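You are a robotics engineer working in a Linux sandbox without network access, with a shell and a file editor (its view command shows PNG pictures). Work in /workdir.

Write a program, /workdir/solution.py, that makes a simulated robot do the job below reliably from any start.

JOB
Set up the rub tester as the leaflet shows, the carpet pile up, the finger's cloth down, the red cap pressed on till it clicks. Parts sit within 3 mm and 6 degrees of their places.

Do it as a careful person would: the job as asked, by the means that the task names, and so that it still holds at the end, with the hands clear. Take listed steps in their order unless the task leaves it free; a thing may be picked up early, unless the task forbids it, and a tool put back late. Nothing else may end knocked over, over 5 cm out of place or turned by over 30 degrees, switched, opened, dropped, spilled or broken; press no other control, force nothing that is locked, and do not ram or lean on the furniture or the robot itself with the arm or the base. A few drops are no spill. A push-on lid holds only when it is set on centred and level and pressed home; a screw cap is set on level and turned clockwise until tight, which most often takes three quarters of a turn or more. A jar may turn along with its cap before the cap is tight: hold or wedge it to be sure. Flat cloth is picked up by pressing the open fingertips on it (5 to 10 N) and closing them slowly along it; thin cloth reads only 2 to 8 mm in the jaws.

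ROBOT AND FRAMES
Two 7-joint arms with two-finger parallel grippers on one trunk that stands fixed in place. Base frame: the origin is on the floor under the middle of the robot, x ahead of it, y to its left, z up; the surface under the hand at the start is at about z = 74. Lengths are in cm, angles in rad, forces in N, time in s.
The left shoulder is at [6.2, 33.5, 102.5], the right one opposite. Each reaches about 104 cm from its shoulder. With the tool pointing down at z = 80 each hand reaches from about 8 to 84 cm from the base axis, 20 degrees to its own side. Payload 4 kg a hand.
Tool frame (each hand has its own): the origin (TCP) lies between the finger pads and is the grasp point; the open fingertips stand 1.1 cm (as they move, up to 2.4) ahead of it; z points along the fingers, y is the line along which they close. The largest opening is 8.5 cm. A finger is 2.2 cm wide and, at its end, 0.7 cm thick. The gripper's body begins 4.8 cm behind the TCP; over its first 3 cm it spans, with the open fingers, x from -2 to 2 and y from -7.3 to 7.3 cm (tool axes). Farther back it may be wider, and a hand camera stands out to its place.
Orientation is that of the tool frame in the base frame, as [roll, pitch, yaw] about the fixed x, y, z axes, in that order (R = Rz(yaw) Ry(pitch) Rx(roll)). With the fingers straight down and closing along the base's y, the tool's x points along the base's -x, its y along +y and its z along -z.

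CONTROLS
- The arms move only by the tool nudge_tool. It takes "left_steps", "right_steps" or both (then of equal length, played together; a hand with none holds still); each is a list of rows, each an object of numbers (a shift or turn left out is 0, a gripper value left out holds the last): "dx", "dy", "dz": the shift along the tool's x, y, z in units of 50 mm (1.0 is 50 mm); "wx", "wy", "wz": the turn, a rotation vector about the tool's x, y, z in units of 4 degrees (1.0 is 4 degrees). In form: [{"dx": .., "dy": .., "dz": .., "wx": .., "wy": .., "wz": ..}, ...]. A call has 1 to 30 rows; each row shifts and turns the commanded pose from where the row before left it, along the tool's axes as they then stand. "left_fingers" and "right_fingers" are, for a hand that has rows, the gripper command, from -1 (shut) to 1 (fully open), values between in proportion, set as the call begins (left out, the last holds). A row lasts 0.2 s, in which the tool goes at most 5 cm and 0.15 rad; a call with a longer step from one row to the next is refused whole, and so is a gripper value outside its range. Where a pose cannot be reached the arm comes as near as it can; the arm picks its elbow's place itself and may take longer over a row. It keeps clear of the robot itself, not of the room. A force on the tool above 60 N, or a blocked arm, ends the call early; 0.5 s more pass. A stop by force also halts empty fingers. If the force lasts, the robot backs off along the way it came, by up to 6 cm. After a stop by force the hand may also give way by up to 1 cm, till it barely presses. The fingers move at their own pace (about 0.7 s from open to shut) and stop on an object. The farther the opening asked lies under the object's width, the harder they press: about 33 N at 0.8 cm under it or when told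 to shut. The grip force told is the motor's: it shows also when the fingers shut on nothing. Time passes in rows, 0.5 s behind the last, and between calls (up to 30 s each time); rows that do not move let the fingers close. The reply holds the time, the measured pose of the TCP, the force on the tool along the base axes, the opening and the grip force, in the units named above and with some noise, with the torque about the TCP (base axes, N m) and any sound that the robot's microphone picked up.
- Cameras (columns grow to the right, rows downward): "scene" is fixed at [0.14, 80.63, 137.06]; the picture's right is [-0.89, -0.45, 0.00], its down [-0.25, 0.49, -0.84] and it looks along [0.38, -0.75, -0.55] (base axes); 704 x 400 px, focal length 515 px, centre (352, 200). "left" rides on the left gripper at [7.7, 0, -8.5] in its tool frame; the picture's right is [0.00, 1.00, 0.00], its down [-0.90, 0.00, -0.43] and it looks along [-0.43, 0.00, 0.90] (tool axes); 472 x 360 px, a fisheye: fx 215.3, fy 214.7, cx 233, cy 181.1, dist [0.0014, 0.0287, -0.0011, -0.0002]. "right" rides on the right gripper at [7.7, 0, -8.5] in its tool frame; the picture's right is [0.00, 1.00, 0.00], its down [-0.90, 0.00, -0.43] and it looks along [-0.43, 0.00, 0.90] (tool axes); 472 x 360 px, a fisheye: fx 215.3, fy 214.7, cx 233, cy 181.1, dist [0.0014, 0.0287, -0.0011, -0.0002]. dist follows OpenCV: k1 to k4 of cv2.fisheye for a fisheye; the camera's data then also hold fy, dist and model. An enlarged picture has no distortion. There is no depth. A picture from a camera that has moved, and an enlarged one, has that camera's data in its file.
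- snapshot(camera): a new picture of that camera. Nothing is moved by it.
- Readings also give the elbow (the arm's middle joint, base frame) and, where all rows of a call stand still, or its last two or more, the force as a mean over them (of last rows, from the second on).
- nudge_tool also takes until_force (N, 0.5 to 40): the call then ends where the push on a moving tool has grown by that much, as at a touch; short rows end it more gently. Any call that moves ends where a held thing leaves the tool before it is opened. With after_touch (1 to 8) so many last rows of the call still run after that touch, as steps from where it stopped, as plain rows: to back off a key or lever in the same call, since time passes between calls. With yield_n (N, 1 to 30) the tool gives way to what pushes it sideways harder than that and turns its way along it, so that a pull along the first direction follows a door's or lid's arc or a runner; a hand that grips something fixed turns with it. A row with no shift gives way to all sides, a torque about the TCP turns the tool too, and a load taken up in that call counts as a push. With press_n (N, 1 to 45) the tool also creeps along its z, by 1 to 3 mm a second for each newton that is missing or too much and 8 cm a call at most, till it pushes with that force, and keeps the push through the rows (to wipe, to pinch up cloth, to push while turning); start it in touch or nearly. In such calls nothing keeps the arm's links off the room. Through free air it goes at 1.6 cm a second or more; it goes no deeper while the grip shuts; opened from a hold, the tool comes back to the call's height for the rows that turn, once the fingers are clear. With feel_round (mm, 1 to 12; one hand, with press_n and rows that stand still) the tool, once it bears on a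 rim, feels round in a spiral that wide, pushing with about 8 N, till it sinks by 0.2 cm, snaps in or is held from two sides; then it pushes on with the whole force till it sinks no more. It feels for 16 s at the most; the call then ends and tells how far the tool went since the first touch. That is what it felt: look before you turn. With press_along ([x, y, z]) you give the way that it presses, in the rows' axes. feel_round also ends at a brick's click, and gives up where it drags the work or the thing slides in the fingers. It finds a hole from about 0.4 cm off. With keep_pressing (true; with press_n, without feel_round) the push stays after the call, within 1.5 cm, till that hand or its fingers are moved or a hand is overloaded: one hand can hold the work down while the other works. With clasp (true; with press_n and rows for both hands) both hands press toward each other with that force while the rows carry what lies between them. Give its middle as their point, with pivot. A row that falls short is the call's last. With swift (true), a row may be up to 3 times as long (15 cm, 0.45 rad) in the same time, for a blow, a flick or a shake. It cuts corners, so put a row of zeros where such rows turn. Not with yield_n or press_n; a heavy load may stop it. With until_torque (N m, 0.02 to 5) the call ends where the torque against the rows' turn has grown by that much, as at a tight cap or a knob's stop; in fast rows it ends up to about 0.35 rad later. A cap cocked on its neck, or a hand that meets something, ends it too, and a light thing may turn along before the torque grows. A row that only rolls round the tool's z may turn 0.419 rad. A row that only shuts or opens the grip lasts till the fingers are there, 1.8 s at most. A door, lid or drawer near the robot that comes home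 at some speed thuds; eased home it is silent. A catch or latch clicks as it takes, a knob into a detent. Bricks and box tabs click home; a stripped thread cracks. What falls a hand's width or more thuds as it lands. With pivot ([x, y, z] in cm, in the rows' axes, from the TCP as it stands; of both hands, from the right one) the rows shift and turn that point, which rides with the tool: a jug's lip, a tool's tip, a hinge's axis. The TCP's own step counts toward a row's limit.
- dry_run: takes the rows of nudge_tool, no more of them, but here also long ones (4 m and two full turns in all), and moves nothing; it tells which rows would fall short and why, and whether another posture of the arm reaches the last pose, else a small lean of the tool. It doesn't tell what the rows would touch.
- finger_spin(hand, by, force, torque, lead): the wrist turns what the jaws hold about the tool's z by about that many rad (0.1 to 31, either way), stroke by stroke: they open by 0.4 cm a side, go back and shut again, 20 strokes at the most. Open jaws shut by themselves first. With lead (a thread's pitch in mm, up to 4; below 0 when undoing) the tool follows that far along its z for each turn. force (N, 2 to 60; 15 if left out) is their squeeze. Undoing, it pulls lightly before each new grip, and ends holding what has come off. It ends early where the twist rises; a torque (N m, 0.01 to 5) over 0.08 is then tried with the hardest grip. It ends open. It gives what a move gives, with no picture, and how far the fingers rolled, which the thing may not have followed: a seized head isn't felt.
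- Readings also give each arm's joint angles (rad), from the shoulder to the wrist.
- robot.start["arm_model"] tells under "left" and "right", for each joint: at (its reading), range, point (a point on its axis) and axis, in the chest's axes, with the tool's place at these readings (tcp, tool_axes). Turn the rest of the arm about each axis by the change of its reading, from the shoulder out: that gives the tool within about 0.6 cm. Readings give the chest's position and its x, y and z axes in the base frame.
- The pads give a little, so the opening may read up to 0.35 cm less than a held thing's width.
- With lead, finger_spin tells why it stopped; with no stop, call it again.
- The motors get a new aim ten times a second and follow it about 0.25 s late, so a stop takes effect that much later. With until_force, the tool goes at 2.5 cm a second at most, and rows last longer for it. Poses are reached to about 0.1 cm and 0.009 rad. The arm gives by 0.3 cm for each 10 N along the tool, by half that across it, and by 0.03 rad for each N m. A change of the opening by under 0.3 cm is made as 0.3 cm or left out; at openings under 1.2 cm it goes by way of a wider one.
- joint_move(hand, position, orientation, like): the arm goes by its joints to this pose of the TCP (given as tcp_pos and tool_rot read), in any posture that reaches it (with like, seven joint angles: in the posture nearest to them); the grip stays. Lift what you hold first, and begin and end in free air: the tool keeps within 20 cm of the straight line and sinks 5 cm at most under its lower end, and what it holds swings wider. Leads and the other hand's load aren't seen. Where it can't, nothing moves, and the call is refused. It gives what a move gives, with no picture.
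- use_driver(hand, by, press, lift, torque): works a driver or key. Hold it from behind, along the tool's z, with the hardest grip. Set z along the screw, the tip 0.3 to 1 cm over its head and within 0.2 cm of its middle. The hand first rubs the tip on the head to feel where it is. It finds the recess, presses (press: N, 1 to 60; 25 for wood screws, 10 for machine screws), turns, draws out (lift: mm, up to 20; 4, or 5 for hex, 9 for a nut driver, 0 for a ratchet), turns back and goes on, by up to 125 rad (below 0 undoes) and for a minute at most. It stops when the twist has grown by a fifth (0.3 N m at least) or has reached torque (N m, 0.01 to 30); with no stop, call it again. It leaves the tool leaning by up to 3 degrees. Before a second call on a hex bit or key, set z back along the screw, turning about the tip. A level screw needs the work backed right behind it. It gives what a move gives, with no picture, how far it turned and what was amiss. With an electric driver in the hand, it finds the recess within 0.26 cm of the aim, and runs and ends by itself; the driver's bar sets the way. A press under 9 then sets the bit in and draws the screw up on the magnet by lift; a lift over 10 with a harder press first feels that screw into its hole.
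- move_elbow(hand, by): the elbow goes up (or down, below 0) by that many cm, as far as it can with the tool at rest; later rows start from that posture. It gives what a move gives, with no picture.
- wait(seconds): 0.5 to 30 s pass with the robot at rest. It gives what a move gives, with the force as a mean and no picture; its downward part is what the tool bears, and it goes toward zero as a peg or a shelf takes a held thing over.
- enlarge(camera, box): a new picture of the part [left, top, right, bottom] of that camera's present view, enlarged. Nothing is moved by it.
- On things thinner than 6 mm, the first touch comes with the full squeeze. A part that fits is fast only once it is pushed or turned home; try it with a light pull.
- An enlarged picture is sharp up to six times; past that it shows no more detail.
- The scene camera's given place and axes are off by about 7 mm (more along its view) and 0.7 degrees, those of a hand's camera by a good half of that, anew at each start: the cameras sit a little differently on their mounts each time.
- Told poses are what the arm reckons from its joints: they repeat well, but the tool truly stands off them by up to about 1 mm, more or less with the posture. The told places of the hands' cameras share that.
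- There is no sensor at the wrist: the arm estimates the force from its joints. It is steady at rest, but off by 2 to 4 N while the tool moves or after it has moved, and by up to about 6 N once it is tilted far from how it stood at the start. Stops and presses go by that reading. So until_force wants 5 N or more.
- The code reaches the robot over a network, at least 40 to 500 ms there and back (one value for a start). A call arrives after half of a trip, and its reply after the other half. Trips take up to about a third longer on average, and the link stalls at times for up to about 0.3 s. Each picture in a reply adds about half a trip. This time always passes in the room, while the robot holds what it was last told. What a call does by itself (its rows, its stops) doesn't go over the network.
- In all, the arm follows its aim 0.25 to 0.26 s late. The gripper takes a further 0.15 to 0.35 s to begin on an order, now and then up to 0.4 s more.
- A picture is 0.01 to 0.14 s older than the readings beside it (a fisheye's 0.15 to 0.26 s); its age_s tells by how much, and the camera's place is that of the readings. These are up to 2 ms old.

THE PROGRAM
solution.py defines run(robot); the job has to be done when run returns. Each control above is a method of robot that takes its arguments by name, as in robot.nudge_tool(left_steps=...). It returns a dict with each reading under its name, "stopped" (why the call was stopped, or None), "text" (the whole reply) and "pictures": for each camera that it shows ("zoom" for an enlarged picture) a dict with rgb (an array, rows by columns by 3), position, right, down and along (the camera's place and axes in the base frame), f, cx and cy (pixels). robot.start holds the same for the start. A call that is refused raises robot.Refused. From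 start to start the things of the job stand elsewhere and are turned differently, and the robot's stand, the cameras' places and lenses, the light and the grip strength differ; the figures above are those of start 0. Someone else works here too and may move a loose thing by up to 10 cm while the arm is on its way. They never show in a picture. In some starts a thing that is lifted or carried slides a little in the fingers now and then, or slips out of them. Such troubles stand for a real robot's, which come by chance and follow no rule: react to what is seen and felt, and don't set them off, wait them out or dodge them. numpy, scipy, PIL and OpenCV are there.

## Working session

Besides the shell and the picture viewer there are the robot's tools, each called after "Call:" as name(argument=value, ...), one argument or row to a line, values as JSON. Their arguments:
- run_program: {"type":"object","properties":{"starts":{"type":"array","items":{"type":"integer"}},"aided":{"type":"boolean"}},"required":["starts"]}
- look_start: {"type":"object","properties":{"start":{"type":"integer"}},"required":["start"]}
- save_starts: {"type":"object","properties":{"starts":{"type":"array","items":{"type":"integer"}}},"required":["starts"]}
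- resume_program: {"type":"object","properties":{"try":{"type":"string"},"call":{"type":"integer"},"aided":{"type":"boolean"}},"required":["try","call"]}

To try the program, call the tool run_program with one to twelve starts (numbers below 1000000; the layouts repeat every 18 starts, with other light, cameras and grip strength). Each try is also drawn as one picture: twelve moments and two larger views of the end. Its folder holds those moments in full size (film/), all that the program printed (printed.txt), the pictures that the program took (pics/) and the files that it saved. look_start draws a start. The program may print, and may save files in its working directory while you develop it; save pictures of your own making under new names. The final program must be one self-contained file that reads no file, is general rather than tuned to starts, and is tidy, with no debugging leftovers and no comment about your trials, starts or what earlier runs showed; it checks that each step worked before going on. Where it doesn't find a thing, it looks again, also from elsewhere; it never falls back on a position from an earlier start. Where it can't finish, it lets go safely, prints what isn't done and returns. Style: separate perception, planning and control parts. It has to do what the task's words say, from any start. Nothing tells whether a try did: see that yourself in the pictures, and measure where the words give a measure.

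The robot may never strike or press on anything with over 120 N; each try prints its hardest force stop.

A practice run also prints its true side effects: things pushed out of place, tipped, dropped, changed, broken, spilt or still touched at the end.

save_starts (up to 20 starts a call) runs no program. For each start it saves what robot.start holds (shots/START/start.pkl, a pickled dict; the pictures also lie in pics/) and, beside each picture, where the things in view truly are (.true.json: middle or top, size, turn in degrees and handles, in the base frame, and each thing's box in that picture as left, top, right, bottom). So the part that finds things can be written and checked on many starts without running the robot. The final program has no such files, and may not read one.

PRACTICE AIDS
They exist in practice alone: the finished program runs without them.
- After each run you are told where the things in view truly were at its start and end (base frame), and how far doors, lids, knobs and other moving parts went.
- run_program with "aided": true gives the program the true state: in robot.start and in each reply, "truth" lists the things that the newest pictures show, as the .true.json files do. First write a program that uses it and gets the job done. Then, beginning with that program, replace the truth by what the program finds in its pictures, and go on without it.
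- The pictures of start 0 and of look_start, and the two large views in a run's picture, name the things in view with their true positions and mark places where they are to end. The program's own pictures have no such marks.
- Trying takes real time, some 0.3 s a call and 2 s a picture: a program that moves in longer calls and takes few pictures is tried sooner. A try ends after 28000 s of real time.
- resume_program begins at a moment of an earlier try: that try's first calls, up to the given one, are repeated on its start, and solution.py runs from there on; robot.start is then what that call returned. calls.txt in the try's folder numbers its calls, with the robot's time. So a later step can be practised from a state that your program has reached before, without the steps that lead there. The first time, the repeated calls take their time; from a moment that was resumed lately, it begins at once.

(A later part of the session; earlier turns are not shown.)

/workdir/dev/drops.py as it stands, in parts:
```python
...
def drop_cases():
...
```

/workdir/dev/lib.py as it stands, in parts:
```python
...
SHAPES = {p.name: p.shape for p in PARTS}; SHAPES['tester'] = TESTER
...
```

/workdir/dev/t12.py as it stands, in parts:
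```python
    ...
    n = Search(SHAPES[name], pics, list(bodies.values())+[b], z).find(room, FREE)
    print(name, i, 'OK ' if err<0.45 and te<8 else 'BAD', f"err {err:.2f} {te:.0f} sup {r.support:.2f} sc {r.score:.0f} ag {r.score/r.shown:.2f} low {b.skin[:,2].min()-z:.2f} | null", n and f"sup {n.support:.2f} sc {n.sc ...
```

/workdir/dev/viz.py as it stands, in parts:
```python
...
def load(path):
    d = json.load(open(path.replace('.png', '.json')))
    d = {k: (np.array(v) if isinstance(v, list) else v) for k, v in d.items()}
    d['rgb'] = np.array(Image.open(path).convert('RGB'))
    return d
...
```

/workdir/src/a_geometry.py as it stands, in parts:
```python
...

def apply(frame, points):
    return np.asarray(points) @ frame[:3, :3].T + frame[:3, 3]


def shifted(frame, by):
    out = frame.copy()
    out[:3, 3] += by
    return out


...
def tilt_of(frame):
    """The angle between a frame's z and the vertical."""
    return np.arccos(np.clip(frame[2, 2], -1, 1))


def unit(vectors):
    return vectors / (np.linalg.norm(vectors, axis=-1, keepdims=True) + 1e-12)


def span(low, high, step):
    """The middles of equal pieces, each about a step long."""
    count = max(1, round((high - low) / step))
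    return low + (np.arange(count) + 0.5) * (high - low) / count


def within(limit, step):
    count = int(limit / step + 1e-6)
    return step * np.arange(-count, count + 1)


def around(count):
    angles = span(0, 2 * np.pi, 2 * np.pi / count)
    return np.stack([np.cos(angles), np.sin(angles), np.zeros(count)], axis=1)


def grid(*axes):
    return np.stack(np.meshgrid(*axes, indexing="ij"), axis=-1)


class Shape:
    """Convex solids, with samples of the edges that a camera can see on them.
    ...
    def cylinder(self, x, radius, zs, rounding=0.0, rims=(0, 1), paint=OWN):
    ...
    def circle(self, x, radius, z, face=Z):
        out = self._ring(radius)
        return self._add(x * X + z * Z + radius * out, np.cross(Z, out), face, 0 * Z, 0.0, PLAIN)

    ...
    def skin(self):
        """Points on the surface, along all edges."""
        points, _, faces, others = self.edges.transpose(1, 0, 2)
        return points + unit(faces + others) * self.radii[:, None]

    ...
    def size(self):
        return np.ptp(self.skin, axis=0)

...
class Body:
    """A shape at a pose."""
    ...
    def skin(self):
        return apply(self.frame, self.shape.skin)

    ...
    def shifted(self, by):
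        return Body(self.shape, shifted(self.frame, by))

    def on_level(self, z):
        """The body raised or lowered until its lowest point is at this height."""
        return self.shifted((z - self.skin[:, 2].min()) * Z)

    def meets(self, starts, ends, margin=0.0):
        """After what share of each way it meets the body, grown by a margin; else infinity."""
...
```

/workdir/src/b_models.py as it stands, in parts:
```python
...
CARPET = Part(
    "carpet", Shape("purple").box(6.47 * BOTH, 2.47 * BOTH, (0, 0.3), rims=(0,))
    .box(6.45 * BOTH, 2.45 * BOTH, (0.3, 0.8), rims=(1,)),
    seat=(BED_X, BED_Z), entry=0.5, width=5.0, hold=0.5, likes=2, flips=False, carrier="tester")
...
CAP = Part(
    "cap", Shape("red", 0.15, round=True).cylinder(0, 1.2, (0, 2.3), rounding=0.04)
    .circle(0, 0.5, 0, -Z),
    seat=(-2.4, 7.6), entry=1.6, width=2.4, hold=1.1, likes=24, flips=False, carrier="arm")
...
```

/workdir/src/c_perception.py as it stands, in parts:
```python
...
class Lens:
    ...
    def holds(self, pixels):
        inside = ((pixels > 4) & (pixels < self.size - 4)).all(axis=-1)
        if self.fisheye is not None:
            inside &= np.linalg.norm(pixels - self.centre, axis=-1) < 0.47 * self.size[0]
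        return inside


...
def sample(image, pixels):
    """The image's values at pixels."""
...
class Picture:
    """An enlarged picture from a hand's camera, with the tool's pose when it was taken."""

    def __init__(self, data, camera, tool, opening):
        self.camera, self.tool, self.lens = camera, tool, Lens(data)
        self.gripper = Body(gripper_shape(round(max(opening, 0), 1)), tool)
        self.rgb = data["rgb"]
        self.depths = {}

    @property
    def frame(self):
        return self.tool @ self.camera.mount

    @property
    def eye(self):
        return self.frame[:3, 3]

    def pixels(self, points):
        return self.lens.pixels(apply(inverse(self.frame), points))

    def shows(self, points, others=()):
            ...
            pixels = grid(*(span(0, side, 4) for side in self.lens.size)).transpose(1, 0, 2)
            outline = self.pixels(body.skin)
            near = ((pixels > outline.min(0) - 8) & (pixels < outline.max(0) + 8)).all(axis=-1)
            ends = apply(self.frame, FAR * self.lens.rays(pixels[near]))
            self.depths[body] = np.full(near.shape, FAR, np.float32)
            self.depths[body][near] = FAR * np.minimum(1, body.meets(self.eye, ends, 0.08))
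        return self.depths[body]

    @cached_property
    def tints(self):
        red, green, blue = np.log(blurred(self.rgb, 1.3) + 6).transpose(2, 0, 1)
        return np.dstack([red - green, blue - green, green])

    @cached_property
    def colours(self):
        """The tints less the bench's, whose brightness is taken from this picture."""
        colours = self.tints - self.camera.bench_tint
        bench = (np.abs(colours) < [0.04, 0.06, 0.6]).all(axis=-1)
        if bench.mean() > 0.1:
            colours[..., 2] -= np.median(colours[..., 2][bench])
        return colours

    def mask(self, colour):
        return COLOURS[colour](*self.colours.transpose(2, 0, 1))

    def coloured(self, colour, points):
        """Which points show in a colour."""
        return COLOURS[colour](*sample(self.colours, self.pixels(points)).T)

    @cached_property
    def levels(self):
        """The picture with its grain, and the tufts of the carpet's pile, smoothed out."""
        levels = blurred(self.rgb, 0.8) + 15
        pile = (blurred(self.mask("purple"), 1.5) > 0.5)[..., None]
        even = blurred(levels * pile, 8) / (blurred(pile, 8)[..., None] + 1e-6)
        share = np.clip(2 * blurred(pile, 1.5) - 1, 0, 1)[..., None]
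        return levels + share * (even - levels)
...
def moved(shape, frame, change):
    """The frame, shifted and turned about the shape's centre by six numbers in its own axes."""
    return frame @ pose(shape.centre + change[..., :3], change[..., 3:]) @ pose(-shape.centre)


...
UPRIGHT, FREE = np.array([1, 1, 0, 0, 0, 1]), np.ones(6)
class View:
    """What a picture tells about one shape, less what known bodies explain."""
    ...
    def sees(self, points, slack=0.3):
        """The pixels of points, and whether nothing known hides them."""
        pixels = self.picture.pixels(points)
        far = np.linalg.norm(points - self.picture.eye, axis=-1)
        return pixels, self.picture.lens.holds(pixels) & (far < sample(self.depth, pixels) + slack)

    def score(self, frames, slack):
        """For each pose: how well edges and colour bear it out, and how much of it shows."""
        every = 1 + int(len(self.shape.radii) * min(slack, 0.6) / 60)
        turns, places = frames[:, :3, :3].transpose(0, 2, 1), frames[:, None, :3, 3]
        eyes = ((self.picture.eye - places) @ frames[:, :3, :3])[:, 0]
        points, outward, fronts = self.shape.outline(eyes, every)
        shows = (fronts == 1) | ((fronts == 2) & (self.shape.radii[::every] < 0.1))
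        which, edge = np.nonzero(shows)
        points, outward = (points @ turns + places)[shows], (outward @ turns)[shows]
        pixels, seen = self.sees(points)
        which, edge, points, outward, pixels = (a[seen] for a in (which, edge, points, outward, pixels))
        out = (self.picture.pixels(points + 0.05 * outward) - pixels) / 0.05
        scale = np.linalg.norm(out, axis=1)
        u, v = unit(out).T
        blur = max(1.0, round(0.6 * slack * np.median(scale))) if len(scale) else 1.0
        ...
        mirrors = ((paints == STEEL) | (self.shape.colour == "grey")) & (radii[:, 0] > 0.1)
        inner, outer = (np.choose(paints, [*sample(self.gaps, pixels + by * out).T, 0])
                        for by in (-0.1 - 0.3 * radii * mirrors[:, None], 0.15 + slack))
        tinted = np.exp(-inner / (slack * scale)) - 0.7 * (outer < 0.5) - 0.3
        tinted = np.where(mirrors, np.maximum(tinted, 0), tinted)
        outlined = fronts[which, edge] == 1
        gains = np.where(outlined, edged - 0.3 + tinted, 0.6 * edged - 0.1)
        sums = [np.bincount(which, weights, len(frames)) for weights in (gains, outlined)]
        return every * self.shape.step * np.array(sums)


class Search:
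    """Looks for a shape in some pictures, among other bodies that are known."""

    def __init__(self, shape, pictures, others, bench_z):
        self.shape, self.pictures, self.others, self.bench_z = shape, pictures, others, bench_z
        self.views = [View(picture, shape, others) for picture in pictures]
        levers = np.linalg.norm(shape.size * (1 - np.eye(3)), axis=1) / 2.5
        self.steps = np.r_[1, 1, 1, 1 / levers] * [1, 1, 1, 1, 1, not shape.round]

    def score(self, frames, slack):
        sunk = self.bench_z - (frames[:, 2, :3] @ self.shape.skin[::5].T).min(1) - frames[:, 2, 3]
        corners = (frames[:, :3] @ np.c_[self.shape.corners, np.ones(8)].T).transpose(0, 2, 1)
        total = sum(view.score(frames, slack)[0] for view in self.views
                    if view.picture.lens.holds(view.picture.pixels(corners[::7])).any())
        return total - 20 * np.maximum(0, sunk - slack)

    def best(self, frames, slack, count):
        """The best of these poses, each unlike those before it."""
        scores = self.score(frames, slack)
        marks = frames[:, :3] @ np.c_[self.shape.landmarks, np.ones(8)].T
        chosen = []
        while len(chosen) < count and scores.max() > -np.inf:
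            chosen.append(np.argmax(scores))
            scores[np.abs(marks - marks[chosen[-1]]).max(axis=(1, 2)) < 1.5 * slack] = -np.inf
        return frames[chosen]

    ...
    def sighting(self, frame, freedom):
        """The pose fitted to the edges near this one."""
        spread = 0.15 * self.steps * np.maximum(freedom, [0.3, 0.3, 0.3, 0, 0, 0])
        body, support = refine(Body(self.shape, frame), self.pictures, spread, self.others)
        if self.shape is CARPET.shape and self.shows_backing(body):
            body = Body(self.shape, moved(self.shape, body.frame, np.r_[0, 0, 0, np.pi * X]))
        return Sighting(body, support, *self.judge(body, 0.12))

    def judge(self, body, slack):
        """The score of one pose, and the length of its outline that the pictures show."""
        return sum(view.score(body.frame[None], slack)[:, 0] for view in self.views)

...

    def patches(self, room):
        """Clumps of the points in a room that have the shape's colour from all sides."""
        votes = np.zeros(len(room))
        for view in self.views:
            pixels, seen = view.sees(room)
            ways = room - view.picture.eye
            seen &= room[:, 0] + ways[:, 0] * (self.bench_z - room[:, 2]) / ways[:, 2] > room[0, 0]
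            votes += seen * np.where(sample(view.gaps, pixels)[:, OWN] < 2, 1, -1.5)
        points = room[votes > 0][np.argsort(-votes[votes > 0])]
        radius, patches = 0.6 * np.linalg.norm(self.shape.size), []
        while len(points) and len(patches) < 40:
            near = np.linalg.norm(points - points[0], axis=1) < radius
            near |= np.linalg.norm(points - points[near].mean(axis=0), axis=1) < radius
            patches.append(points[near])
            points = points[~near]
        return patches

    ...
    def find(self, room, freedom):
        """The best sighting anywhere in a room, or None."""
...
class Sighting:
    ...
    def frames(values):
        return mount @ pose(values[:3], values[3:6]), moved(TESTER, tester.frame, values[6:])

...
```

```bash
cd /workdir && cat dev/wrap.py dev/lib.py dev/build.sh dev/drops.py dev/t6.py dev/t3.py dev/show.py; ls runs | tail -30; ls
```

```text
import pickle as _pickle, time as _time
_LOG = []
def note(*things):
    def f(t):
        if isinstance(t, np.ndarray): return '[' + ' '.join(f'{v:.3f}' if abs(t).max() < 0.06 else f'{v:.2f}' for v in t.ravel()) + ']'
        if isinstance(t, (float, np.floating)): return f'{t:.2f}'
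        return str(t)
    line = f'#{len(_LOG)-1} ' + ' '.join(map(f, things))
    with open('notes.txt', 'a') as o: o.write(line + '\n')
class _Log:
    def __init__(s, robot):
        s.robot = robot; s.start = robot.start; s.Refused = robot.Refused; s.log = _LOG; s.log.append(('start', {}, s.slim(robot.start)))
    @staticmethod
    def slim(r):
        r = dict(r); r['pictures'] = {c: {k: v for k, v in p.items() if k != 'rgb'} for c, p in r['pictures'].items()}; return r
    def __getattr__(s, n):
        f = getattr(s.robot, n)
        def g(**k):
            try: r = f(**k)
            except s.Refused as e:
                s.log.append((n, k, {'refused': str(e), 'pictures': {}})); note('REFUSED', e); raise
            s.log.append((n, k, s.slim(r)))
            odd = [l for l in r['text'].split('\n') if not l.startswith(('clock', 'left_', 'right_', 'chest', 'taken', 'left joints', 'right joints')) and 'times; it has' not in l and 'changed by as much' not in l]
            if odd: note('TEXT', ' | '.join(odd)[:400])
            return r
        return g
_run = run
def run(robot):
    robot = _Log(robot); t = _time.process_time()
    try: _run(robot)
    except Exception:
        import traceback; note('CRASH', traceback.format_exc()[-900:]); print('CRASH')
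    finally:
        note('cpu', _time.process_time() - t); _pickle.dump(robot.log, open('log.pkl', 'wb'))

# record of the fits, for replay
_FITS = []
_Picture_init = Picture.__init__
_COUNT = [0]
def _init(s, data, camera, tool, opening):
    _Picture_init(s, data, camera, tool, opening); s.index = len(_LOG) - 1; s.opening = opening
Picture.__init__ = _init
def _name(shape):
    return 'tester' if shape is TESTER else next((p.name for p in PARTS if p.shape is shape), None)
_note = note
_PICS = []
_enlarge = Hand.enlarge
def _enl(s, boxes):
    _PICS[:] = _enlarge(s, boxes); return list(_PICS)
Hand.enlarge = _enl
_JOB = []
_job_init = Job.__init__
def _ji(s, robot): _job_init(s, robot); _JOB.append(s)
Job.__init__ = _ji
def note(*things):
    _note(*things)
    if _JOB and _JOB[0].scene is not None and _PICS:
        _FITS.append(dict(call=len(_LOG) - 1, what=' '.join(str(t) for t in things[:2] if isinstance(t, str)), mount=_PICS[0].camera.mount.copy(), tint=_PICS[0].camera.bench_tint, pics=[(p.index, p.tool, p.opening) for p in _PICS],
                          bodies={n: b.frame.copy() for n, b in _JOB[0].scene.bodies.items()}))
        _pickle.dump(_FITS, open('fits.pkl', 'wb'))
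import glob, pickle, json, sys, os
from PIL import Image
for f in sorted(glob.glob('/workdir/src/['+os.environ.get('SRC','a-e')+']*.py')):
    exec(compile(open(f).read(), f, 'exec'))
def tool_of(r, hand):
    T = np.eye(4); T[:3,:3] = Rotation.from_euler('xyz', r[hand+'_tool_rot']).as_matrix(); T[:3,3] = r[hand+'_tcp_pos']; return T
def cam_of(c):
    T = np.eye(4); A = np.stack([c['right'],c['down'],c['along']],1); T[:3,:3] = Rotation.from_matrix(A).as_matrix(); T[:3,3] = c['position']; return T
def overlay(pic, mount, bodies, others=(), scale=2, reach=3):
    im = np.clip(255*((pic.rgb if os.environ.get("RGB","1")=="1" else np.maximum(pic.levels-15,0))/255.)**0.7,0,255).astype(np.uint8)
    im = cv2.resize(im, None, fx=scale, fy=scale, interpolation=cv2.INTER_CUBIC)
    for b in bodies:
        m = match_edges(pic, mount, b, [o for o in list(others)+list(bodies) if o is not b], reach)
        if not len(m.points): continue
        seen = inverse(pic.tool@mount)@b.frame
        px = pic.lens.pixels(apply(seen, m.points)); ms = m.misses(mount, b.frame)
        for p, s, e in zip(px, m.strength, ms):
            col = (0,255,0) if s > .5 and abs(e) < 2 else (255,0,255) if s > .5 else (0,160,255)
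            cv2.circle(im, tuple(np.round((p*scale-.5)*16).astype(int)), 18, col, -1, cv2.LINE_AA, 4)
    return im
def sheet(ims, cols, path):
    w = max(i.shape[1] for i in ims); h = max(i.shape[0] for i in ims)
    M = np.zeros((h*((len(ims)+cols-1)//cols), w*cols, 3), np.uint8)
    for i, im in enumerate(ims): M[i//cols*h:i//cols*h+im.shape[0], i%cols*w:i%cols*w+im.shape[1]] = im
    Image.fromarray(M).save(path)
def load_log(d):
    log = pickle.load(open(d+'/log.pkl', 'rb'))
    fs = sorted(glob.glob(d+'/pics/*.png'))
    first = {f.split('_')[-1][:-4]: f for f in fs if os.path.basename(f).startswith('000')}
    rest = iter([f for f in fs if not os.path.basename(f).startswith('000')])
    for n, k, r in log:
        for c, p in r['pictures'].items():
            p['file'] = first[c] if n == 'start' else next(rest)
            p['rgb'] = np.array(Image.open(p['file']).convert('RGB'))
    return log
def pictures_of(log, hand='left'):
    out = []; camera = Camera(log[0][2]['pictures'][hand], tool_of(log[0][2], hand))
    for n, k, r in log:
        if hand+'_tcp_pos' in r: last = r
        if n in ('enlarge', 'snapshot') and k['camera'] == hand:
            c = list(r['pictures'].values())[0]
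            p = Picture(c, camera, tool_of(last, hand), last[hand+'_opening']); p.file = c['file']; out.append(p)
    return out
def truth(i):
    T = {}
    for c in ('scene', 'left', 'right'):
        for t in json.load(open(f'/workdir/shots/{i%18}/pics/000_{c}.true.json'))['things']:
            for n in [p.name for p in PARTS]:
                if n in t['name']: T[n] = pose(t['centre'][:2]+[74.0], np.radians(t['yaw'])*Z)
    return T
SHAPES = {p.name: p.shape for p in PARTS}; SHAPES['tester'] = TESTER
def note(*a): pass
def state_at(d, call, log=None):
    """pictures and bodies of the last note at or before this call"""
    log = log or load_log(d)
    f = [f for f in pickle.load(open(d+'/fits.pkl', 'rb')) if f['call'] <= call][-1]
    side = log[f['pics'][0][0]][1]['camera']
    camera = Camera(log[0][2]['pictures'][side], tool_of(log[0][2], side)); camera.mount = f['mount']; camera.bench_tint = f['tint']
    pics = [Picture(list(log[i][2]['pictures'].values())[0], camera, tool, op) for i, tool, op in f['pics']]
    return pics, {n: Body(SHAPES[n], fr) for n, fr in f['bodies'].items() if n in SHAPES}
#!/bin/bash
cd /workdir && cat src/*.py dev/wrap.py "$@" > solution.py && python3 -c "import solution"
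exec(open('/workdir/dev/lib.py').read())
def drop_cases():
    out = []
    for d in sorted(glob.glob('/workdir/runs/01[123]_*')):
        if not os.path.exists(d+'/fits.pkl'): continue
        fs = [f for f in pickle.load(open(d+'/fits.pkl', 'rb')) if f['what'].startswith('views')]
        if not fs: continue
        log = load_log(d)
        for f in fs:
            name = f['what'].split()[1]
            pics, bodies = state_at(d, f['call'], log)
            t = [t for i, _, _ in f['pics'] for t in log[i][2].get('truth', []) if name in t['name']]
            if t: out.append((d[-7:], name, pics, bodies, t[-1], f))
    return out
if __name__ == '__main__':
    ims = []
    for tag, name, pics, bodies, t, f in drop_cases():
        if name not in sys.argv[1:]: continue
        c = np.array(t['centre'])
        for half in (pics[:2], pics[2:]):
            p = min(half, key=lambda p: np.linalg.norm(p.pixels(c)-236))
            k = 118/(p.scale_at(c)*(max(t['size'])/2+2))
            im = cv2.getRectSubPix(overlay(p, p.camera.mount, [], scale=k), (236, 236), tuple(map(float, p.pixels(c)*k)))
            cv2.putText(im, tag+name, (5, 15), 0, 0.45, (255, 255, 0), 1); ims.append(im)
    sheet(ims, 6, '/workdir/pics/a.png')
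import os; os.environ['SRC']='a-c'
exec(open('/workdir/dev/drops.py').read().split("if __name__")[0])
import time
sel = list(map(int, sys.argv[1:]))
ims=[]
cases = drop_cases()
for i in sel or range(len(cases)):
    tag, name, pics, bodies, t, f = cases[i]; cases[i]=cases[i] if sel else None
    bodies.pop(name, None)
    o = bodies['tester'].frame; z=o[2,3]
    t0=time.time()
    room = grid(span(o[0,3]-31,o[0,3]+12,0.5), span(o[1,3]-50,o[1,3]+28,0.5), z+span(0,9,0.6)).reshape(-1,3)
    s = Search(SHAPES[name], pics, list(bodies.values()), z)
    t1=time.time()
    r = s.find(room, FREE)
    if r is None: print(i, name, None); continue
    b=r.body; c = apply(b.frame, b.shape.corners.mean(0))
    err = np.linalg.norm(c-t['centre']); dt = np.degrees(tilt_of(b.frame))
    te = abs(dt-t['tilt'])
    if name in ('frame','arm','weight'): te=min(te, abs(180-dt-t['tilt']))
    ok = err<0.45 and te<8
    print(i, name, 'OK ' if ok else 'BAD', f"err {err:.2f} tilt {dt:.0f}/{t['tilt']} yaw {np.degrees(yaw_of(b.frame)):.0f}/{t['yaw']} sup {r.support:.2f} score {r.score:.1f} gap {b.gap(bodies.values()):.2f} low {b.skin[:,2].min()-z:.2f} t {t1-t0:.1f} {time.time()-t1:.1f}", flush=True)
    if not ok or sel:
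        c=np.array(t['centre'])
        for half in (pics[:2], pics[2:]):
            p = min(half, key=lambda p: np.linalg.norm(p.pixels(c)-236))
            k = 150/(p.scale_at(c)*(max(t['size'])/2+2))
            im = cv2.getRectSubPix(overlay(p, p.camera.mount, [b], list(bodies.values()), scale=k), (300, 300), tuple(map(float, p.pixels(c)*k)))
            cv2.putText(im, str(i)+name, (5, 15), 0, 0.45, (255, 255, 0), 1); ims.append(im)
if ims: sheet(ims, 4, '/workdir/pics/a.png')
import os; os.environ['SRC']='a-c'
exec(open('/workdir/dev/lib.py').read())
import time
for i in map(int,sys.argv[1:]):
    d=glob.glob(f'runs/00[67]_start{i}')[0]
    pics=[p for p in pictures_of(load_log(d)) if p.lens.fisheye is None]
    t=time.time()
    learn_bench_tint(pics,grid(span(36,48,1),span(-10,40,1),[74]).reshape(-1,3))
    r=Search(TESTER,pics,[],74).find(grid(span(40,80,1),span(-15,45,1),[75.5,77]).reshape(-1,3),UPRIGHT)
    T,s2=fit_mount(r.body.on_level(74),pics); F=T.frame
    for p in pics: p.depths.clear()
    print(i,'tester',np.round(F[:2,3],1),round(np.degrees(yaw_of(F)),1),round(r.support,2),round(s2,2),round(time.time()-t,1),end=' | ')
    tr=truth(i); others=[T]
    for n in ('carpet','arm','cap','weight','block','frame','finger'):
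        room=grid(span(F[0,3]-31,F[0,3]+7,0.4),span(F[1,3]-50,F[1,3]+25,0.4),74+span(0,SHAPES[n].size[2],0.5)).reshape(-1,3)
        r=Search(SHAPES[n],pics,others,74).find(room,UPRIGHT)
        if r is None: print(n,'NONE',end='; '); continue
        b=r.body; others.append(b)
        e=np.linalg.norm(b.frame[:2,3]-tr[n][:2,3]); y=np.degrees(yaw_of(inverse(tr[n])@b.frame))
        y=0 if SHAPES[n].round else (y+90)%180-90 if n in('carpet','frame') else y
        print(f'{n[:3]} {e:.1f} {r.support:.2f} {r.score:.0f}'+(' BAD' if e>1 or abs(y)>5 else ''),end='; ')
    print(round(time.time()-t,1),flush=True)
# show.py run call [call...] : overlays of the scene model on the pictures
exec(open('/workdir/dev/lib.py').read())
d = glob.glob('/workdir/runs/'+sys.argv[1]+'*')[0] if not os.path.isdir('/workdir/runs/'+sys.argv[1]) else '/workdir/runs/'+sys.argv[1]
log = load_log(d); ims = []
scale = float(os.environ.get('S', 1.5))
for c in map(int, sys.argv[2:]):
    pics, bodies = state_at(d, c, log)
    for p in pics:
        im = overlay(p, p.camera.mount, [] if os.environ.get('RAW') else list(bodies.values()), scale=scale)
        cv2.putText(im, str(c), (5, 20), 0, 0.7, (255, 255, 0), 2); ims.append(im)
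sheet(ims, int(os.environ.get('C', 2)), '/workdir/pics/a.png')
006_start9
007_start12
007_start13
007_start14
007_start15
007_start16
007_start17
008_start0
009_start0
010_start1
010_start2
010_start3
010_start4
011_start10
011_start11
011_start12
011_start13
011_start14
011_start7
011_start8
011_start9
012_start15
012_start17
012_start19
012_start20
012_start21
012_start22
013_start20
013_start29
013_start31
dev
pics
runs
shots
solution.py
src
src_v1
start0
```

View /workdir/start0/pics/000_scene.png

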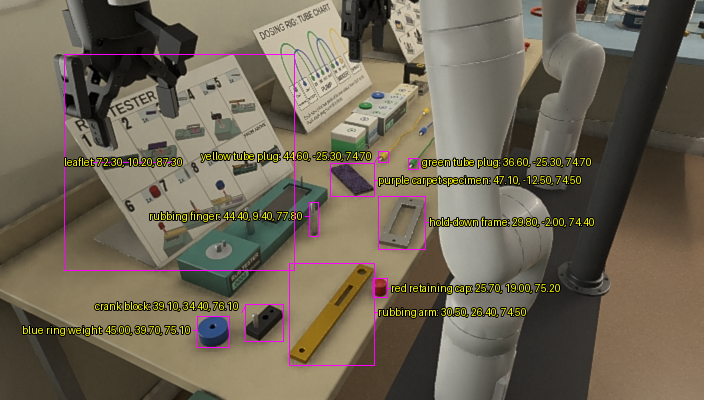

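```bash
cd /workdir && cat dev/h_dropdata.py dev/h_flip.py; ls runs/010_start1 runs/010_start1/film; cat runs/010_start1/notes.txt | head -90; tail -5 runs/010_start1/calls.txt
```

```text
_rng = np.random.default_rng(int(_time.time() * 1000) % 2**31)
def _install(self, part):
    hand, scene = self.left, self.scene
    scene.seat_of = scene.place_of
    if part in (CARPET, FRAME, BLOCK): return
    try:
        transfer = self.take(hand, part)
        held = inverse(transfer.grasp); goal = transfer.target @ transfer.grasp
        points = np.concatenate([apply(held, part.shape.skin()), gripper_shape(part.width).skin(), CAMERA.skin()])
        path = [hand.tool] + hand.reach.line(hand.tool, at_height(goal, hand.tool[2, 3]), 2.0)
        path = scene.passage(part.name, points, path)
        k = int(np.clip(len(path) * _rng.uniform(0.45, 1.0), 2, len(path) - 1))
        hand.move(path[0], step=1.5)
        if k > 3: hand.move(*path[1:k-2], step=2.5)
        hand.move(*path[max(1, k-2):k+1], step=2.5, opening=min(8.5, part.width + 1.5))
    except Setback as e:
        note('SETBACK', part.name, e)
    spot = hand.tool[:3, 3].copy()
    note('dropped', part.name, spot)
    hand.jaws(FULL_OPENING)
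    scene.bodies.pop(part.name, None)
    y0 = yaw_of(scene.origin); first = len(_LOG)
    pics = []
    for yaw, dx in ((y0, -5), (y0 + np.pi, 3)):
        tool = hovering((spot[0] + dx, spot[1], scene.bench_z + 20), yaw)
        tool = tool @ pose(2 * X)
        if not hand.reach.allows(tool): tool[0, 3] -= 6 if tool[0, 3] > 45 else -6
        hand.travel(tool)
        pics += hand.enlarge([[50, 10, 270, 230], [196, 10, 416, 230]])
    _PICS[:] = pics
    note('views', part.name)
    t = [t for e in _LOG[first:] for t in e[2].get('truth', []) if part.name in t['name']]
    if t:
        t = t[-1]; note('truth', part.name, t['centre'], t['yaw'], t['tilt'], t['foot_top_z'], 'tester', scene.origin[:2, 3])
        h = t['foot_top_z']; scene.bodies['x' + part.name] = Body(Shape().box((-t['size'][0]/2, t['size'][0]/2), (-t['size'][1]/2, t['size'][1]/2), (0, h[1]-h[0])), pose(t['centre'][:2] + [h[0]], np.radians(t['yaw']) * Z)) if t['tilt'] < 45 else Body(Shape().box((-2, 2), (-2, 2), (0, h[1]-h[0])), pose(t['centre'][:2] + [h[0]]))
Job.install = _install

PARTS = CARPET, FRAME, BLOCK, FINGER, CAP, WEIGHT, ARM

def _install(self, part):
    hand, scene = self.left, self.scene
    if part not in (CARPET, BLOCK): return
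    here = scene.bodies[part.name].frame
    def rest(turn):
        f = here @ pose(turn=turn); b = Body(part.shape, f)
        f = shifted(f, scene.bodies[part.name].middle() - b.middle())
        return shifted(f, (scene.bench_z + 0.3 - Body(part.shape, f).skin()[:, 2].min()) * Z)
    ts = [rest(s * 2.05 * Y) for s in (1, -1)]
    t = plan_transfer(scene, hand.reach, part, ts)
    if t is None: note('no flip', part.name); return
    take, put = t.start @ t.grasp, t.target @ t.grasp
    note('flip', part.name, t.grasp[:3, 3], take[:3, 2], put[:3, 2])
    hand.travel(at_height(take, scene.bench_z + 16), opening=t.opening)
    hand.move(shifted(take, 3 * Z)); note('feel', hand.feel(take, 8)); hand.jaws(part.width - 1); note('grip', hand.opening)
    hand.move(at_height(take, scene.bench_z + 14)); hand.move(at_height(put, scene.bench_z + 14))
    _PICS[:] = hand.look(Body(part.shape, hand.tool @ inverse(t.grasp))); scene.bodies[part.name] = Body(part.shape, hand.tool @ inverse(t.grasp)); note('heldflip', part.name)
    note('put', hand.feel(put, 6), hand.tool[:3, 3] - put[:3, 3]); hand.jaws(8.5); hand.move(at_height(hand.tool, scene.bench_z + 20))
    spot = here[:3, 3]; pics = []; first = len(_LOG); y0 = yaw_of(scene.origin)
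    for yaw, dx in ((y0, -5), (y0 + np.pi, 3)):
        hand.travel(hovering((spot[0] + dx, spot[1], scene.bench_z + 20), yaw) @ pose(2 * X))
        pics += hand.enlarge([[50, 10, 270, 230], [196, 10, 416, 230]])
    _PICS[:] = pics; scene.bodies.pop(part.name); note('views', part.name)
Job.install = _install
runs/010_start1:
calls.txt
film
film.png
fits.pkl
log.pkl
notes.txt
pics
printed.txt
solution.py

runs/010_start1/film:
00_0s.png
01_24s.png
02_57s.png
03_82s.png
04_106s.png
05_126s.png
06_159s.png
07_190s.png
08_239s.png
09_299s.png
10_351s.png
11_426s.png
#30 calibrated -0.14 0.96 [58.49 32.04 73.96] -89.99 [7.98 -0.27 -8.33]
#30 found carpet 1.00 [44.15 -1.56 73.97]
#30 found arm 0.95 [36.40 39.76 73.89]
#30 found cap 1.00 [36.32 24.75 73.87]
#30 found weight 0.96 [58.92 41.25 73.91]
#30 found frame 0.94 [43.06 13.40 73.78]
#30 found block 0.96 [47.83 43.70 74.00]
#30 found finger 0.90 [49.48 26.77 73.97]
#30 plan carpet [-0.00 0.00 2.29] 7.20 -0.06
#34 check carpet 0.99 [44.18 -1.56 73.94] 0.04
#38 check carpet 0.87 [44.14 -1.51 73.93] 0.06
#50 grip 5.00 [-0.036 0.013 0.025] [1.40 -1.10 0.10]
#57 held carpet 0.93 [0.056 -0.030 -0.045] [0.001 0.007 0.001] 5.00
#57   tester 0.88 [-0.033 -0.018 -0.002]
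#61 held carpet 0.89 [-0.003 -0.001 -0.052] [-0.000 -0.003 -0.001] 5.00
#61   tester 0.91 [-0.005 0.010 -0.011]
#68 aligned [0.04 0.03 0.89] [-0.20 -0.90 -0.40]
#71 down True [0.03 0.02 0.14] [0.60 -0.50 1.10]
#73 held carpet 0.95 [-0.014 0.009 0.005] [0.000 0.011 0.001] 5.00
#73   tester 0.90 [0.001 -0.008 -0.014]
#81   tester 0.95 [0.006 0.001 -0.004]
#81   carrier carpet 0.92 [20.53 0.03 3.01] [0.000 0.000 0.000]
#81 in place carpet True
#81 plan frame [-0.00 0.00 2.12] 8.00 -0.05
#85 check frame 0.98 [43.08 13.46 73.85] 0.10
#89 check frame 1.00 [43.06 13.48 73.91] 0.07
#101 grip 5.80 [0.02 -0.04 0.10] [0.00 -1.10 0.20]
#108 held frame 1.00 [0.024 -0.027 0.019] [-0.002 -0.004 0.002] 5.80
#108   tester 0.81 [-0.000 0.025 0.004]
#112 held frame 1.00 [-0.001 0.000 -0.003] [-0.001 0.001 0.000] 5.80
#112   tester 0.84 [0.019 0.012 0.007]
#114 aligned [-0.02 -0.01 2.08] [-0.50 -0.50 -3.00]
#116 down True [0.04 0.02 -0.07] [0.30 -0.80 -1.20]
#118 held frame 1.00 [0.003 0.002 -0.007] [-0.002 0.001 -0.000] 5.80
#118   tester 0.85 [-0.001 -0.019 -0.011]
#126   tester 0.93 [-0.009 0.004 0.006]
#126   carrier frame 0.98 [20.47 0.03 3.98] [0.000 0.000 -0.003]
#126 in place frame True
#126 plan block [-0.00 0.00 2.60] 5.00 -0.11
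#129 check block 0.93 [47.79 43.72 73.94] 0.08
#132 check block 0.93 [47.78 43.71 73.90] 0.05
#143 grip 2.80 [0.10 0.01 -0.00] [0.20 -1.20 1.30]
#148 held block 0.97 [-0.012 -0.022 -0.023] [0.000 0.027 -0.002] 2.80
#148   tester 0.78 [-0.024 -0.036 0.005]
#151 held block 0.97 [0.019 -0.006 -0.007] [0.002 0.005 -0.000] 2.80
#151   tester 0.73 [0.005 -0.020 0.001]
#158 aligned [-0.01 0.03 1.65] [0.70 -0.50 0.20]
#160 down True [0.045 -0.053 0.006] [-0.10 -0.70 1.00]
#161 held block 0.95 [0.016 0.005 -0.012] [0.000 0.028 -0.002] 2.80
#161   tester 0.71 [0.006 0.003 -0.005]
#168   tester 0.83 [0.023 0.011 -0.005]
#168   carrier block 0.89 [-0.38 0.04 5.00] [0.000 0.000 0.003]
#168 in place block True
#168 plan arm [-0.00 0.00 2.55] 5.20 0.03
#171 check arm 1.00 [36.44 39.79 73.88] 0.05
#175 check arm 0.99 [36.41 39.81 73.89] 0.06
#188 grip 3.00 [0.029 -0.047 0.020] [1.00 -1.30 -0.20]
#194 held arm 0.99 [0.038 -0.023 0.019] [-0.000 -0.005 0.003] 3.00
#194   tester 1.00 [-0.033 0.028 -0.004]
#194   carrier block 0.00 [-0.38 0.04 5.00] [0.000 0.000 0.003]
#198 held arm 0.99 [0.000 0.000 0.007] [-0.000 0.000 0.000] 3.00
#198   tester 1.00 [0.028 -0.008 0.000]
#198   carrier block 0.00 [-0.38 0.04 5.00] [0.000 0.000 0.003]
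#205 aligned [0.02 0.06 2.88] [0.00 -0.80 -2.40]
#207 down True [-0.031 -0.038 -0.023] [0.80 -0.30 1.10]
#209 held arm 1.00 [-0.007 0.004 -0.010] [-0.000 0.001 -0.000] 3.00
#209   tester 0.89 [-0.001 -0.010 0.006]
#209   carrier block 0.95 [-0.30 0.05 5.00] [0.000 0.000 0.000]
#217   tester 0.94 [-0.032 0.023 -0.002]
#217   carrier arm 1.00 [8.02 0.02 6.59] [0.000 0.000 -0.009]
#217 in place arm True
#217 plan cap [-0.00 0.00 3.02] 4.60 -0.13
#221 check cap 0.76 [36.31 24.86 73.86] 0.11
#225 check cap 0.73 [36.28 24.78 73.86] 0.09
#236 grip 2.36 [0.013 -0.028 0.045] [1.00 -1.20 -0.40]
#242 held cap 1.00 [-0.14 -0.02 0.01] [-0.00 -0.19 -0.00] 2.36
#242   tester 0.73 [-0.001 -0.001 0.004]
#242   carrier arm 1.00 [8.01 0.02 6.58] [0.000 0.000 -0.006]
#246 held cap 1.00 [0.045 0.007 -0.053] [-0.000 -0.000 -0.003] 2.36
#246   tester 0.76 [-0.009 -0.026 -0.003]
#246   carrier arm 0.99 [7.98 0.02 6.57] [0.000 0.000 -0.007]
#254 aligned [0.06 -0.06 1.92] [0.80 0.30 -0.10]
#256 down False [0.08 0.10 0.00] [-2.30 -0.50 12.60]
#257 held cap 1.00 [-0.14 -0.01 0.02] [-0.000 -0.014 -0.000] 2.36
#257   tester 0.47 [0.008 -0.017 -0.000]
#257   carrier arm 1.00 [7.99 0.03 6.57] [0.000 0.000 -0.007]
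#264   tester 0.92 [0.011 0.028 -0.007]
#264   carrier cap 1.00 [-2.33 0.13 7.59] [0.000 0.000 0.002]
#264 in place cap True
#264 plan finger [-0.00 0.00 6.35] 3.80 -0.10
359 422.7 s wait
360 422.8 s enlarge
361 423.0 s enlarge
362 424.8 s nudge_tool
363 425.6 s nudge_tool
```

```bash
cd /workdir && python3 - <<'E'
import re
p='src/a_geometry.py'; s=open(p).read()
s=s.replace('''    @property
    def middle(self):
        return apply(self.frame, self.shape.centre)
''','''    @cached_property
    def cover(self):
        """Points all over the side of it that faces up."""
        low, high = self.skin.min(axis=0), self.skin.max(axis=0)
        above = grid(span(low[0], high[0], 0.4), span(low[1], high[1], 0.4), [high[2] + 1])
        above, fall = above.reshape(-1, 3), (low[2] - high[2] - 1) * Z
        shares = self.meets(above, above + fall)
        return np.r_[self.skin, above[shares < 1] + shares[shares < 1, None] * fall]

    @property
    def middle(self):
        return apply(self.frame, self.shape.centre)

    @property
    def bottom(self):
        return self.skin[:, 2].min()

    @property
    def top(self):
        return self.skin[:, 2].max()
''')
s=s.replace('''        return self.shifted((z - self.skin[:, 2].min()) * Z)
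''','''        return self.shifted((z - self.bottom) * Z)
''')
s=s.rstrip('\n')+'''


class Relief:
    """A map of how high some bodies stand over a floor, each widened by a margin."""

    CELL, CORNER, SIZE = 0.5, np.array([-20, -80]), np.array([280, 360])

    def __init__(self, bodies, floor, margin):
        self.floor = floor
        tops = np.full(self.SIZE, floor, np.float32)
        for body in bodies:
            np.maximum.at(tops, self.cells(body.cover), body.cover[:, 2])
        side = 2 * round(margin / self.CELL) + 1
        self.tops = cv2.dilate(tops, cv2.getStructuringElement(cv2.MORPH_ELLIPSE, (side, side)))

    def cells(self, points):
        cells = np.clip((points[..., :2] - self.CORNER) / self.CELL, 0, self.SIZE - 1).astype(int)
        return cells[..., 0], cells[..., 1]

    def height_of(self, points):
        """How far the nearest of these points is above what lies under it."""
        return (points[..., 2] - self.tops[self.cells(points)]).min(axis=-1)

    @cached_property
    def room(self):
        """For each cell, how far the bare floor extends around it."""
        bare = (self.tops < self.floor + 0.1).astype(np.uint8)
        return self.CELL * cv2.distanceTransform(bare, cv2.DIST_L2, 3)

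'''
open(p,'w').write(s)

p='src/b_models.py'; s=open(p).read()
s=s.replace('''Shape("red", 0.15, round=True).cylinder(0, 1.2, (0, 2.3), rounding=0.04)
    .circle(0, 0.5, 0, -Z),''','''Shape("red", 0.15, round=True).cylinder(0, 1.2, (0, 2.3), rounding=0.04),''')
open(p,'w').write(s)

p='src/c_perception.py'; s=open(p).read()
s=s.replace('''    def __init__(self, shape, pictures, others, bench_z):
        self.shape, self.pictures, self.others, self.bench_z = shape, pictures, others, bench_z
        self.views = [View(picture, shape, others) for picture in pictures]
''','''    def __init__(self, shape, pictures, others, bench_z, held=False):
        self.shape, self.pictures, self.others, self.bench_z = shape, pictures, others, bench_z
        self.views = [View(picture, shape, others) for picture in pictures]
        self.ground = None if held else Relief(others, bench_z, margin=0.5)
''')
s=s.replace('''    def score(self, frames, slack):
        sunk = self.bench_z - (frames[:, 2, :3] @ self.shape.skin[::5].T).min(1) - frames[:, 2, 3]
        corners = (frames[:, :3] @ np.c_[self.shape.corners, np.ones(8)].T).transpose(0, 2, 1)
        total = sum(view.score(frames, slack)[0] for view in self.views
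                    if view.picture.lens.holds(view.picture.pixels(corners[::7])).any())
        return total - 20 * np.maximum(0, sunk - slack)
''','''    def judge(self, frames, slack):
        """For each pose: its score, and the length of its outline that the pictures show."""
        skins = apply(frames, self.shape.skin[::5])
        sums = np.zeros((2, len(frames)))
        for view in self.views:
            if view.picture.lens.holds(view.picture.pixels(skins[::7, ::3])).any():
                sums += view.score(frames, slack)
        sums[0] -= 20 * np.maximum(0, self.bench_z - skins[..., 2].min(axis=1) - slack)
        if self.ground:
            sums[0] -= 8 * np.maximum(0, self.ground.height_of(skins) - slack - 0.2)
        return sums

    def score(self, frames, slack):
        return self.judge(frames, slack)[0]
''')
s=s.replace('''        marks = frames[:, :3] @ np.c_[self.shape.landmarks, np.ones(8)].T
''','''        marks = apply(frames, self.shape.landmarks)
''')
a=s.index('        if self.shape is CARPET.shape and self.shows_backing(body):'); b=s.index('    def patches(self, room):')
s=s[:a]+'''        test = {CARPET.shape: View.shows_backing, CAP.shape: View.shows_bore}.get(self.shape)
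        if test and sum(test(view, body) for view in self.views) > 0:
            body = Body(self.shape, moved(self.shape, body.frame, np.r_[0, 0, 0, np.pi * X]))
        return Sighting(body, support, *self.judge(body.frame[None], 0.12)[:, 0])

'''+s[b:]
s=s.replace('''        return every * self.shape.step * np.array(sums)

''','''        return every * self.shape.step * np.array(sums)

    def facing(self, body):
        """The cosine between the body's upright axis and the way to the eye."""
        return unit(self.picture.eye - body.middle) @ body.frame[:3, 2]

    def shows_backing(self, carpet):
        """Votes for the carpet's backing being where this pose has its pile."""
        face = apply(carpet.frame, grid(within(6, 0.5), within(2, 0.5), [0.4]).reshape(-1, 3))
        face = face[self.sees(face)[1]]
        return self.facing(carpet) * (self.picture.coloured("tan", face).sum()
                                      - self.picture.coloured("purple", face).sum())

    def shows_bore(self, cap):
        """Votes for the cap's dark bore being where this pose has its top."""
        facing = self.facing(cap)
        end = (facing > 0) * cap.shape.size[2] * Z
        pixels, seen = self.sees(apply(cap.frame, end + np.r_[0.2 * around(12), 0.85 * around(12)]))
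        if abs(facing) < 0.3 or seen.mean() < 0.8:
            return 0
        centre, rim = np.median(sample(self.picture.rgb, pixels)[:, 0].reshape(2, -1), axis=1)
        return facing ** 3 * (0.7 - centre / max(rim, 1))

''')
s=s.replace('''        turns, places = frames[:, :3, :3].transpose(0, 2, 1), frames[:, None, :3, 3]
''','''        turns, places = frames[:, :3, :3].transpose(0, 2, 1), frames[:, None, :3, 3]
''')
open(p,'w').write(s)
p='src/a_geometry.py'; s=open(p).read()
s=s.replace('''def apply(frame, points):
    return np.asarray(points) @ frame[:3, :3].T + frame[:3, 3]
''','''def apply(frame, points):
    """The points, as a frame carries them; or a row of points for each of many frames."""
    place = frame[:3, 3] if frame.ndim == 2 else frame[:, None, :3, 3]
    return np.asarray(points) @ frame[..., :3, :3].swapaxes(-1, -2) + place
''')
open(p,'w').write(s)
E
cat > dev/t13.py <<'E'
import os; os.environ['SRC']='a-c'
exec(open('/workdir/dev/drops.py').read().split("if __name__")[0])
for i,(tag,name,pics,bodies,t,f) in enumerate(drop_cases()):
    if name!='cap': continue
    bodies.pop(name,None); o=bodies['tester'].frame; z=o[2,3]
    room = grid(span(o[0,3]-31,o[0,3]+12,0.5), span(o[1,3]-50,o[1,3]+28,0.5), z+span(0,9,0.6)).reshape(-1,3)
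    s=Search(SHAPES[name],pics,list(bodies.values()),z); r=s.find(room,FREE); b=r.body
    print(i,'tilt',round(np.degrees(tilt_of(b.frame))),t['tilt'],'yaw',t['yaw'],np.round(b.frame[:3,2],2),'err',round(np.linalg.norm(b.middle-t['centre']),2),f'{r.score/r.shown:.2f}',[(round(float(v.facing(b)),2),round(0.7-float(v.shows_bore(b)/v.facing(b)**3),2)) for v in s.views if v.shows_bore(b)])
E
python3 dev/t13.py; python3 - <<'E'
import pickle,glob
for d in glob.glob('/workdir/runs/01[01]*'):
    try: log=pickle.load(open(d+'/log.pkl','rb'))
    except: continue
    for n,k,r in log:
        if 'heard' in r.get('text',''):
            print(d,n,[l for l in r['text'].split('\n') if 'heard' in l],{a:b for a,b in r.items() if 'heard' in a or 'sound' in a}); break
print(list(log[5][2].keys()))
E
```

```text
25 tilt 4 0 yaw 164.0 [-0.06  0.05  1.  ] err 0.26 0.94 [(0.94, 1.07), (0.94, 1.05), (0.87, 1.05), (0.87, 1.05)]
29 tilt 1 0 yaw -55.0 [ 0.   -0.02  1.  ] err 0.22 0.77 [(0.92, 1.07), (0.92, 1.06), (0.95, 1.06), (0.95, 1.07)]
33 tilt 5 87 yaw 4.0 [0.   0.09 1.  ] err 0.15 0.97 [(0.9, 1.1), (0.9, 1.11), (0.96, 1.13), (0.96, 1.14)]
37 tilt 153 152 yaw 147.0 [ 0.14 -0.43 -0.89] err 0.05 1.02 [(-0.96, 0.28), (-0.96, 0.28), (-0.86, 0.34)]
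41 tilt 4 0 yaw 122.0 [-0.05 -0.04  1.  ] err 0.09 1.12 [(0.79, 1.08), (1.0, 1.06), (1.0, 1.07)]
/workdir/runs/010_start4 nudge_tool ['heard: snap'] {'heard': 'snap'}
/workdir/runs/011_start11 nudge_tool ['heard: thud'] {'heard': 'thud'}
/workdir/runs/011_start10 nudge_tool ['heard: thud'] {'heard': 'thud'}
['stopped', 'text', '1.45 times; it has an f, cx and cy of its own', 'pictures']
```

```bash
cd /workdir && python3 dev/t6.py 33 25 && python3 - <<'E'
import pickle,glob
log=pickle.load(open('/workdir/runs/010_start4/log.pkl','rb'))
for n,k,r in log:
    if n=='nudge_tool': print(list(r.keys())); print(r['text']); break
E
```

```text
33 cap BAD err 0.12 tilt 14/87 yaw -15/4.0 sup 0.92 score 43.2 gap 1.55 low -0.05 t 0.5 7.3
25 cap OK  err 0.26 tilt 5/0 yaw -16/164.0 sup 1.00 score 38.1 gap -0.23 low 4.74 t 0.4 7.6
['stopped', 'text', 'clock', 'left_tcp_pos', 'left_tool_rot', 'left_wrist_force', 'left_ft_torque', 'left_opening', 'left_grip_force', 'left_joint angles', 'left_elbow', 'right_tcp_pos', 'right_tool_rot', 'right_wrist_force', 'right_ft_torque', 'right_opening', 'right_grip_force', 'right_joint angles', 'right_elbow', "right joints allow a turn about the tool's z of", 'chest position', 'chest axes', 'pictures']
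clock: 1.3
left_tcp_pos: [48.19, 60.24, 103.69]
left_tool_rot: [3.141, 0.0, 3.142]
left_wrist_force: [-0.3, -0.7, -0.5]
left_ft_torque: [0.07, -0.06, 0.0]
left_opening: 8.51
left_grip_force: 0.1
left_joint angles: [-0.26, 0.499, 0.538, 1.279, -0.251, 1.428, -2.361]
left_elbow: [25.6, 38.9, 139.29]
right_tcp_pos: [37.54, 2.48, 110.06]
right_tool_rot: [-3.141, 0.001, 3.141]
right_wrist_force: [2.6, -0.3, -0.7]
right_ft_torque: [0.0, 0.41, 0.06]
right_opening: 8.51
right_grip_force: 0.1
right_joint angles: [0.887, 0.387, 0.073, 1.197, -0.028, 1.557, 2.325]
right_elbow: [16.5, -21.0, 141.41]
right joints allow a turn about the tool's z of: [6.109, -0.873]
chest position: [0.01, 0.01, 102.49]
chest axes: [[1.0, 0.0, 0.0], [0.0, 1.0, 0.0], [0.0, 0.0, 1.0]]
```

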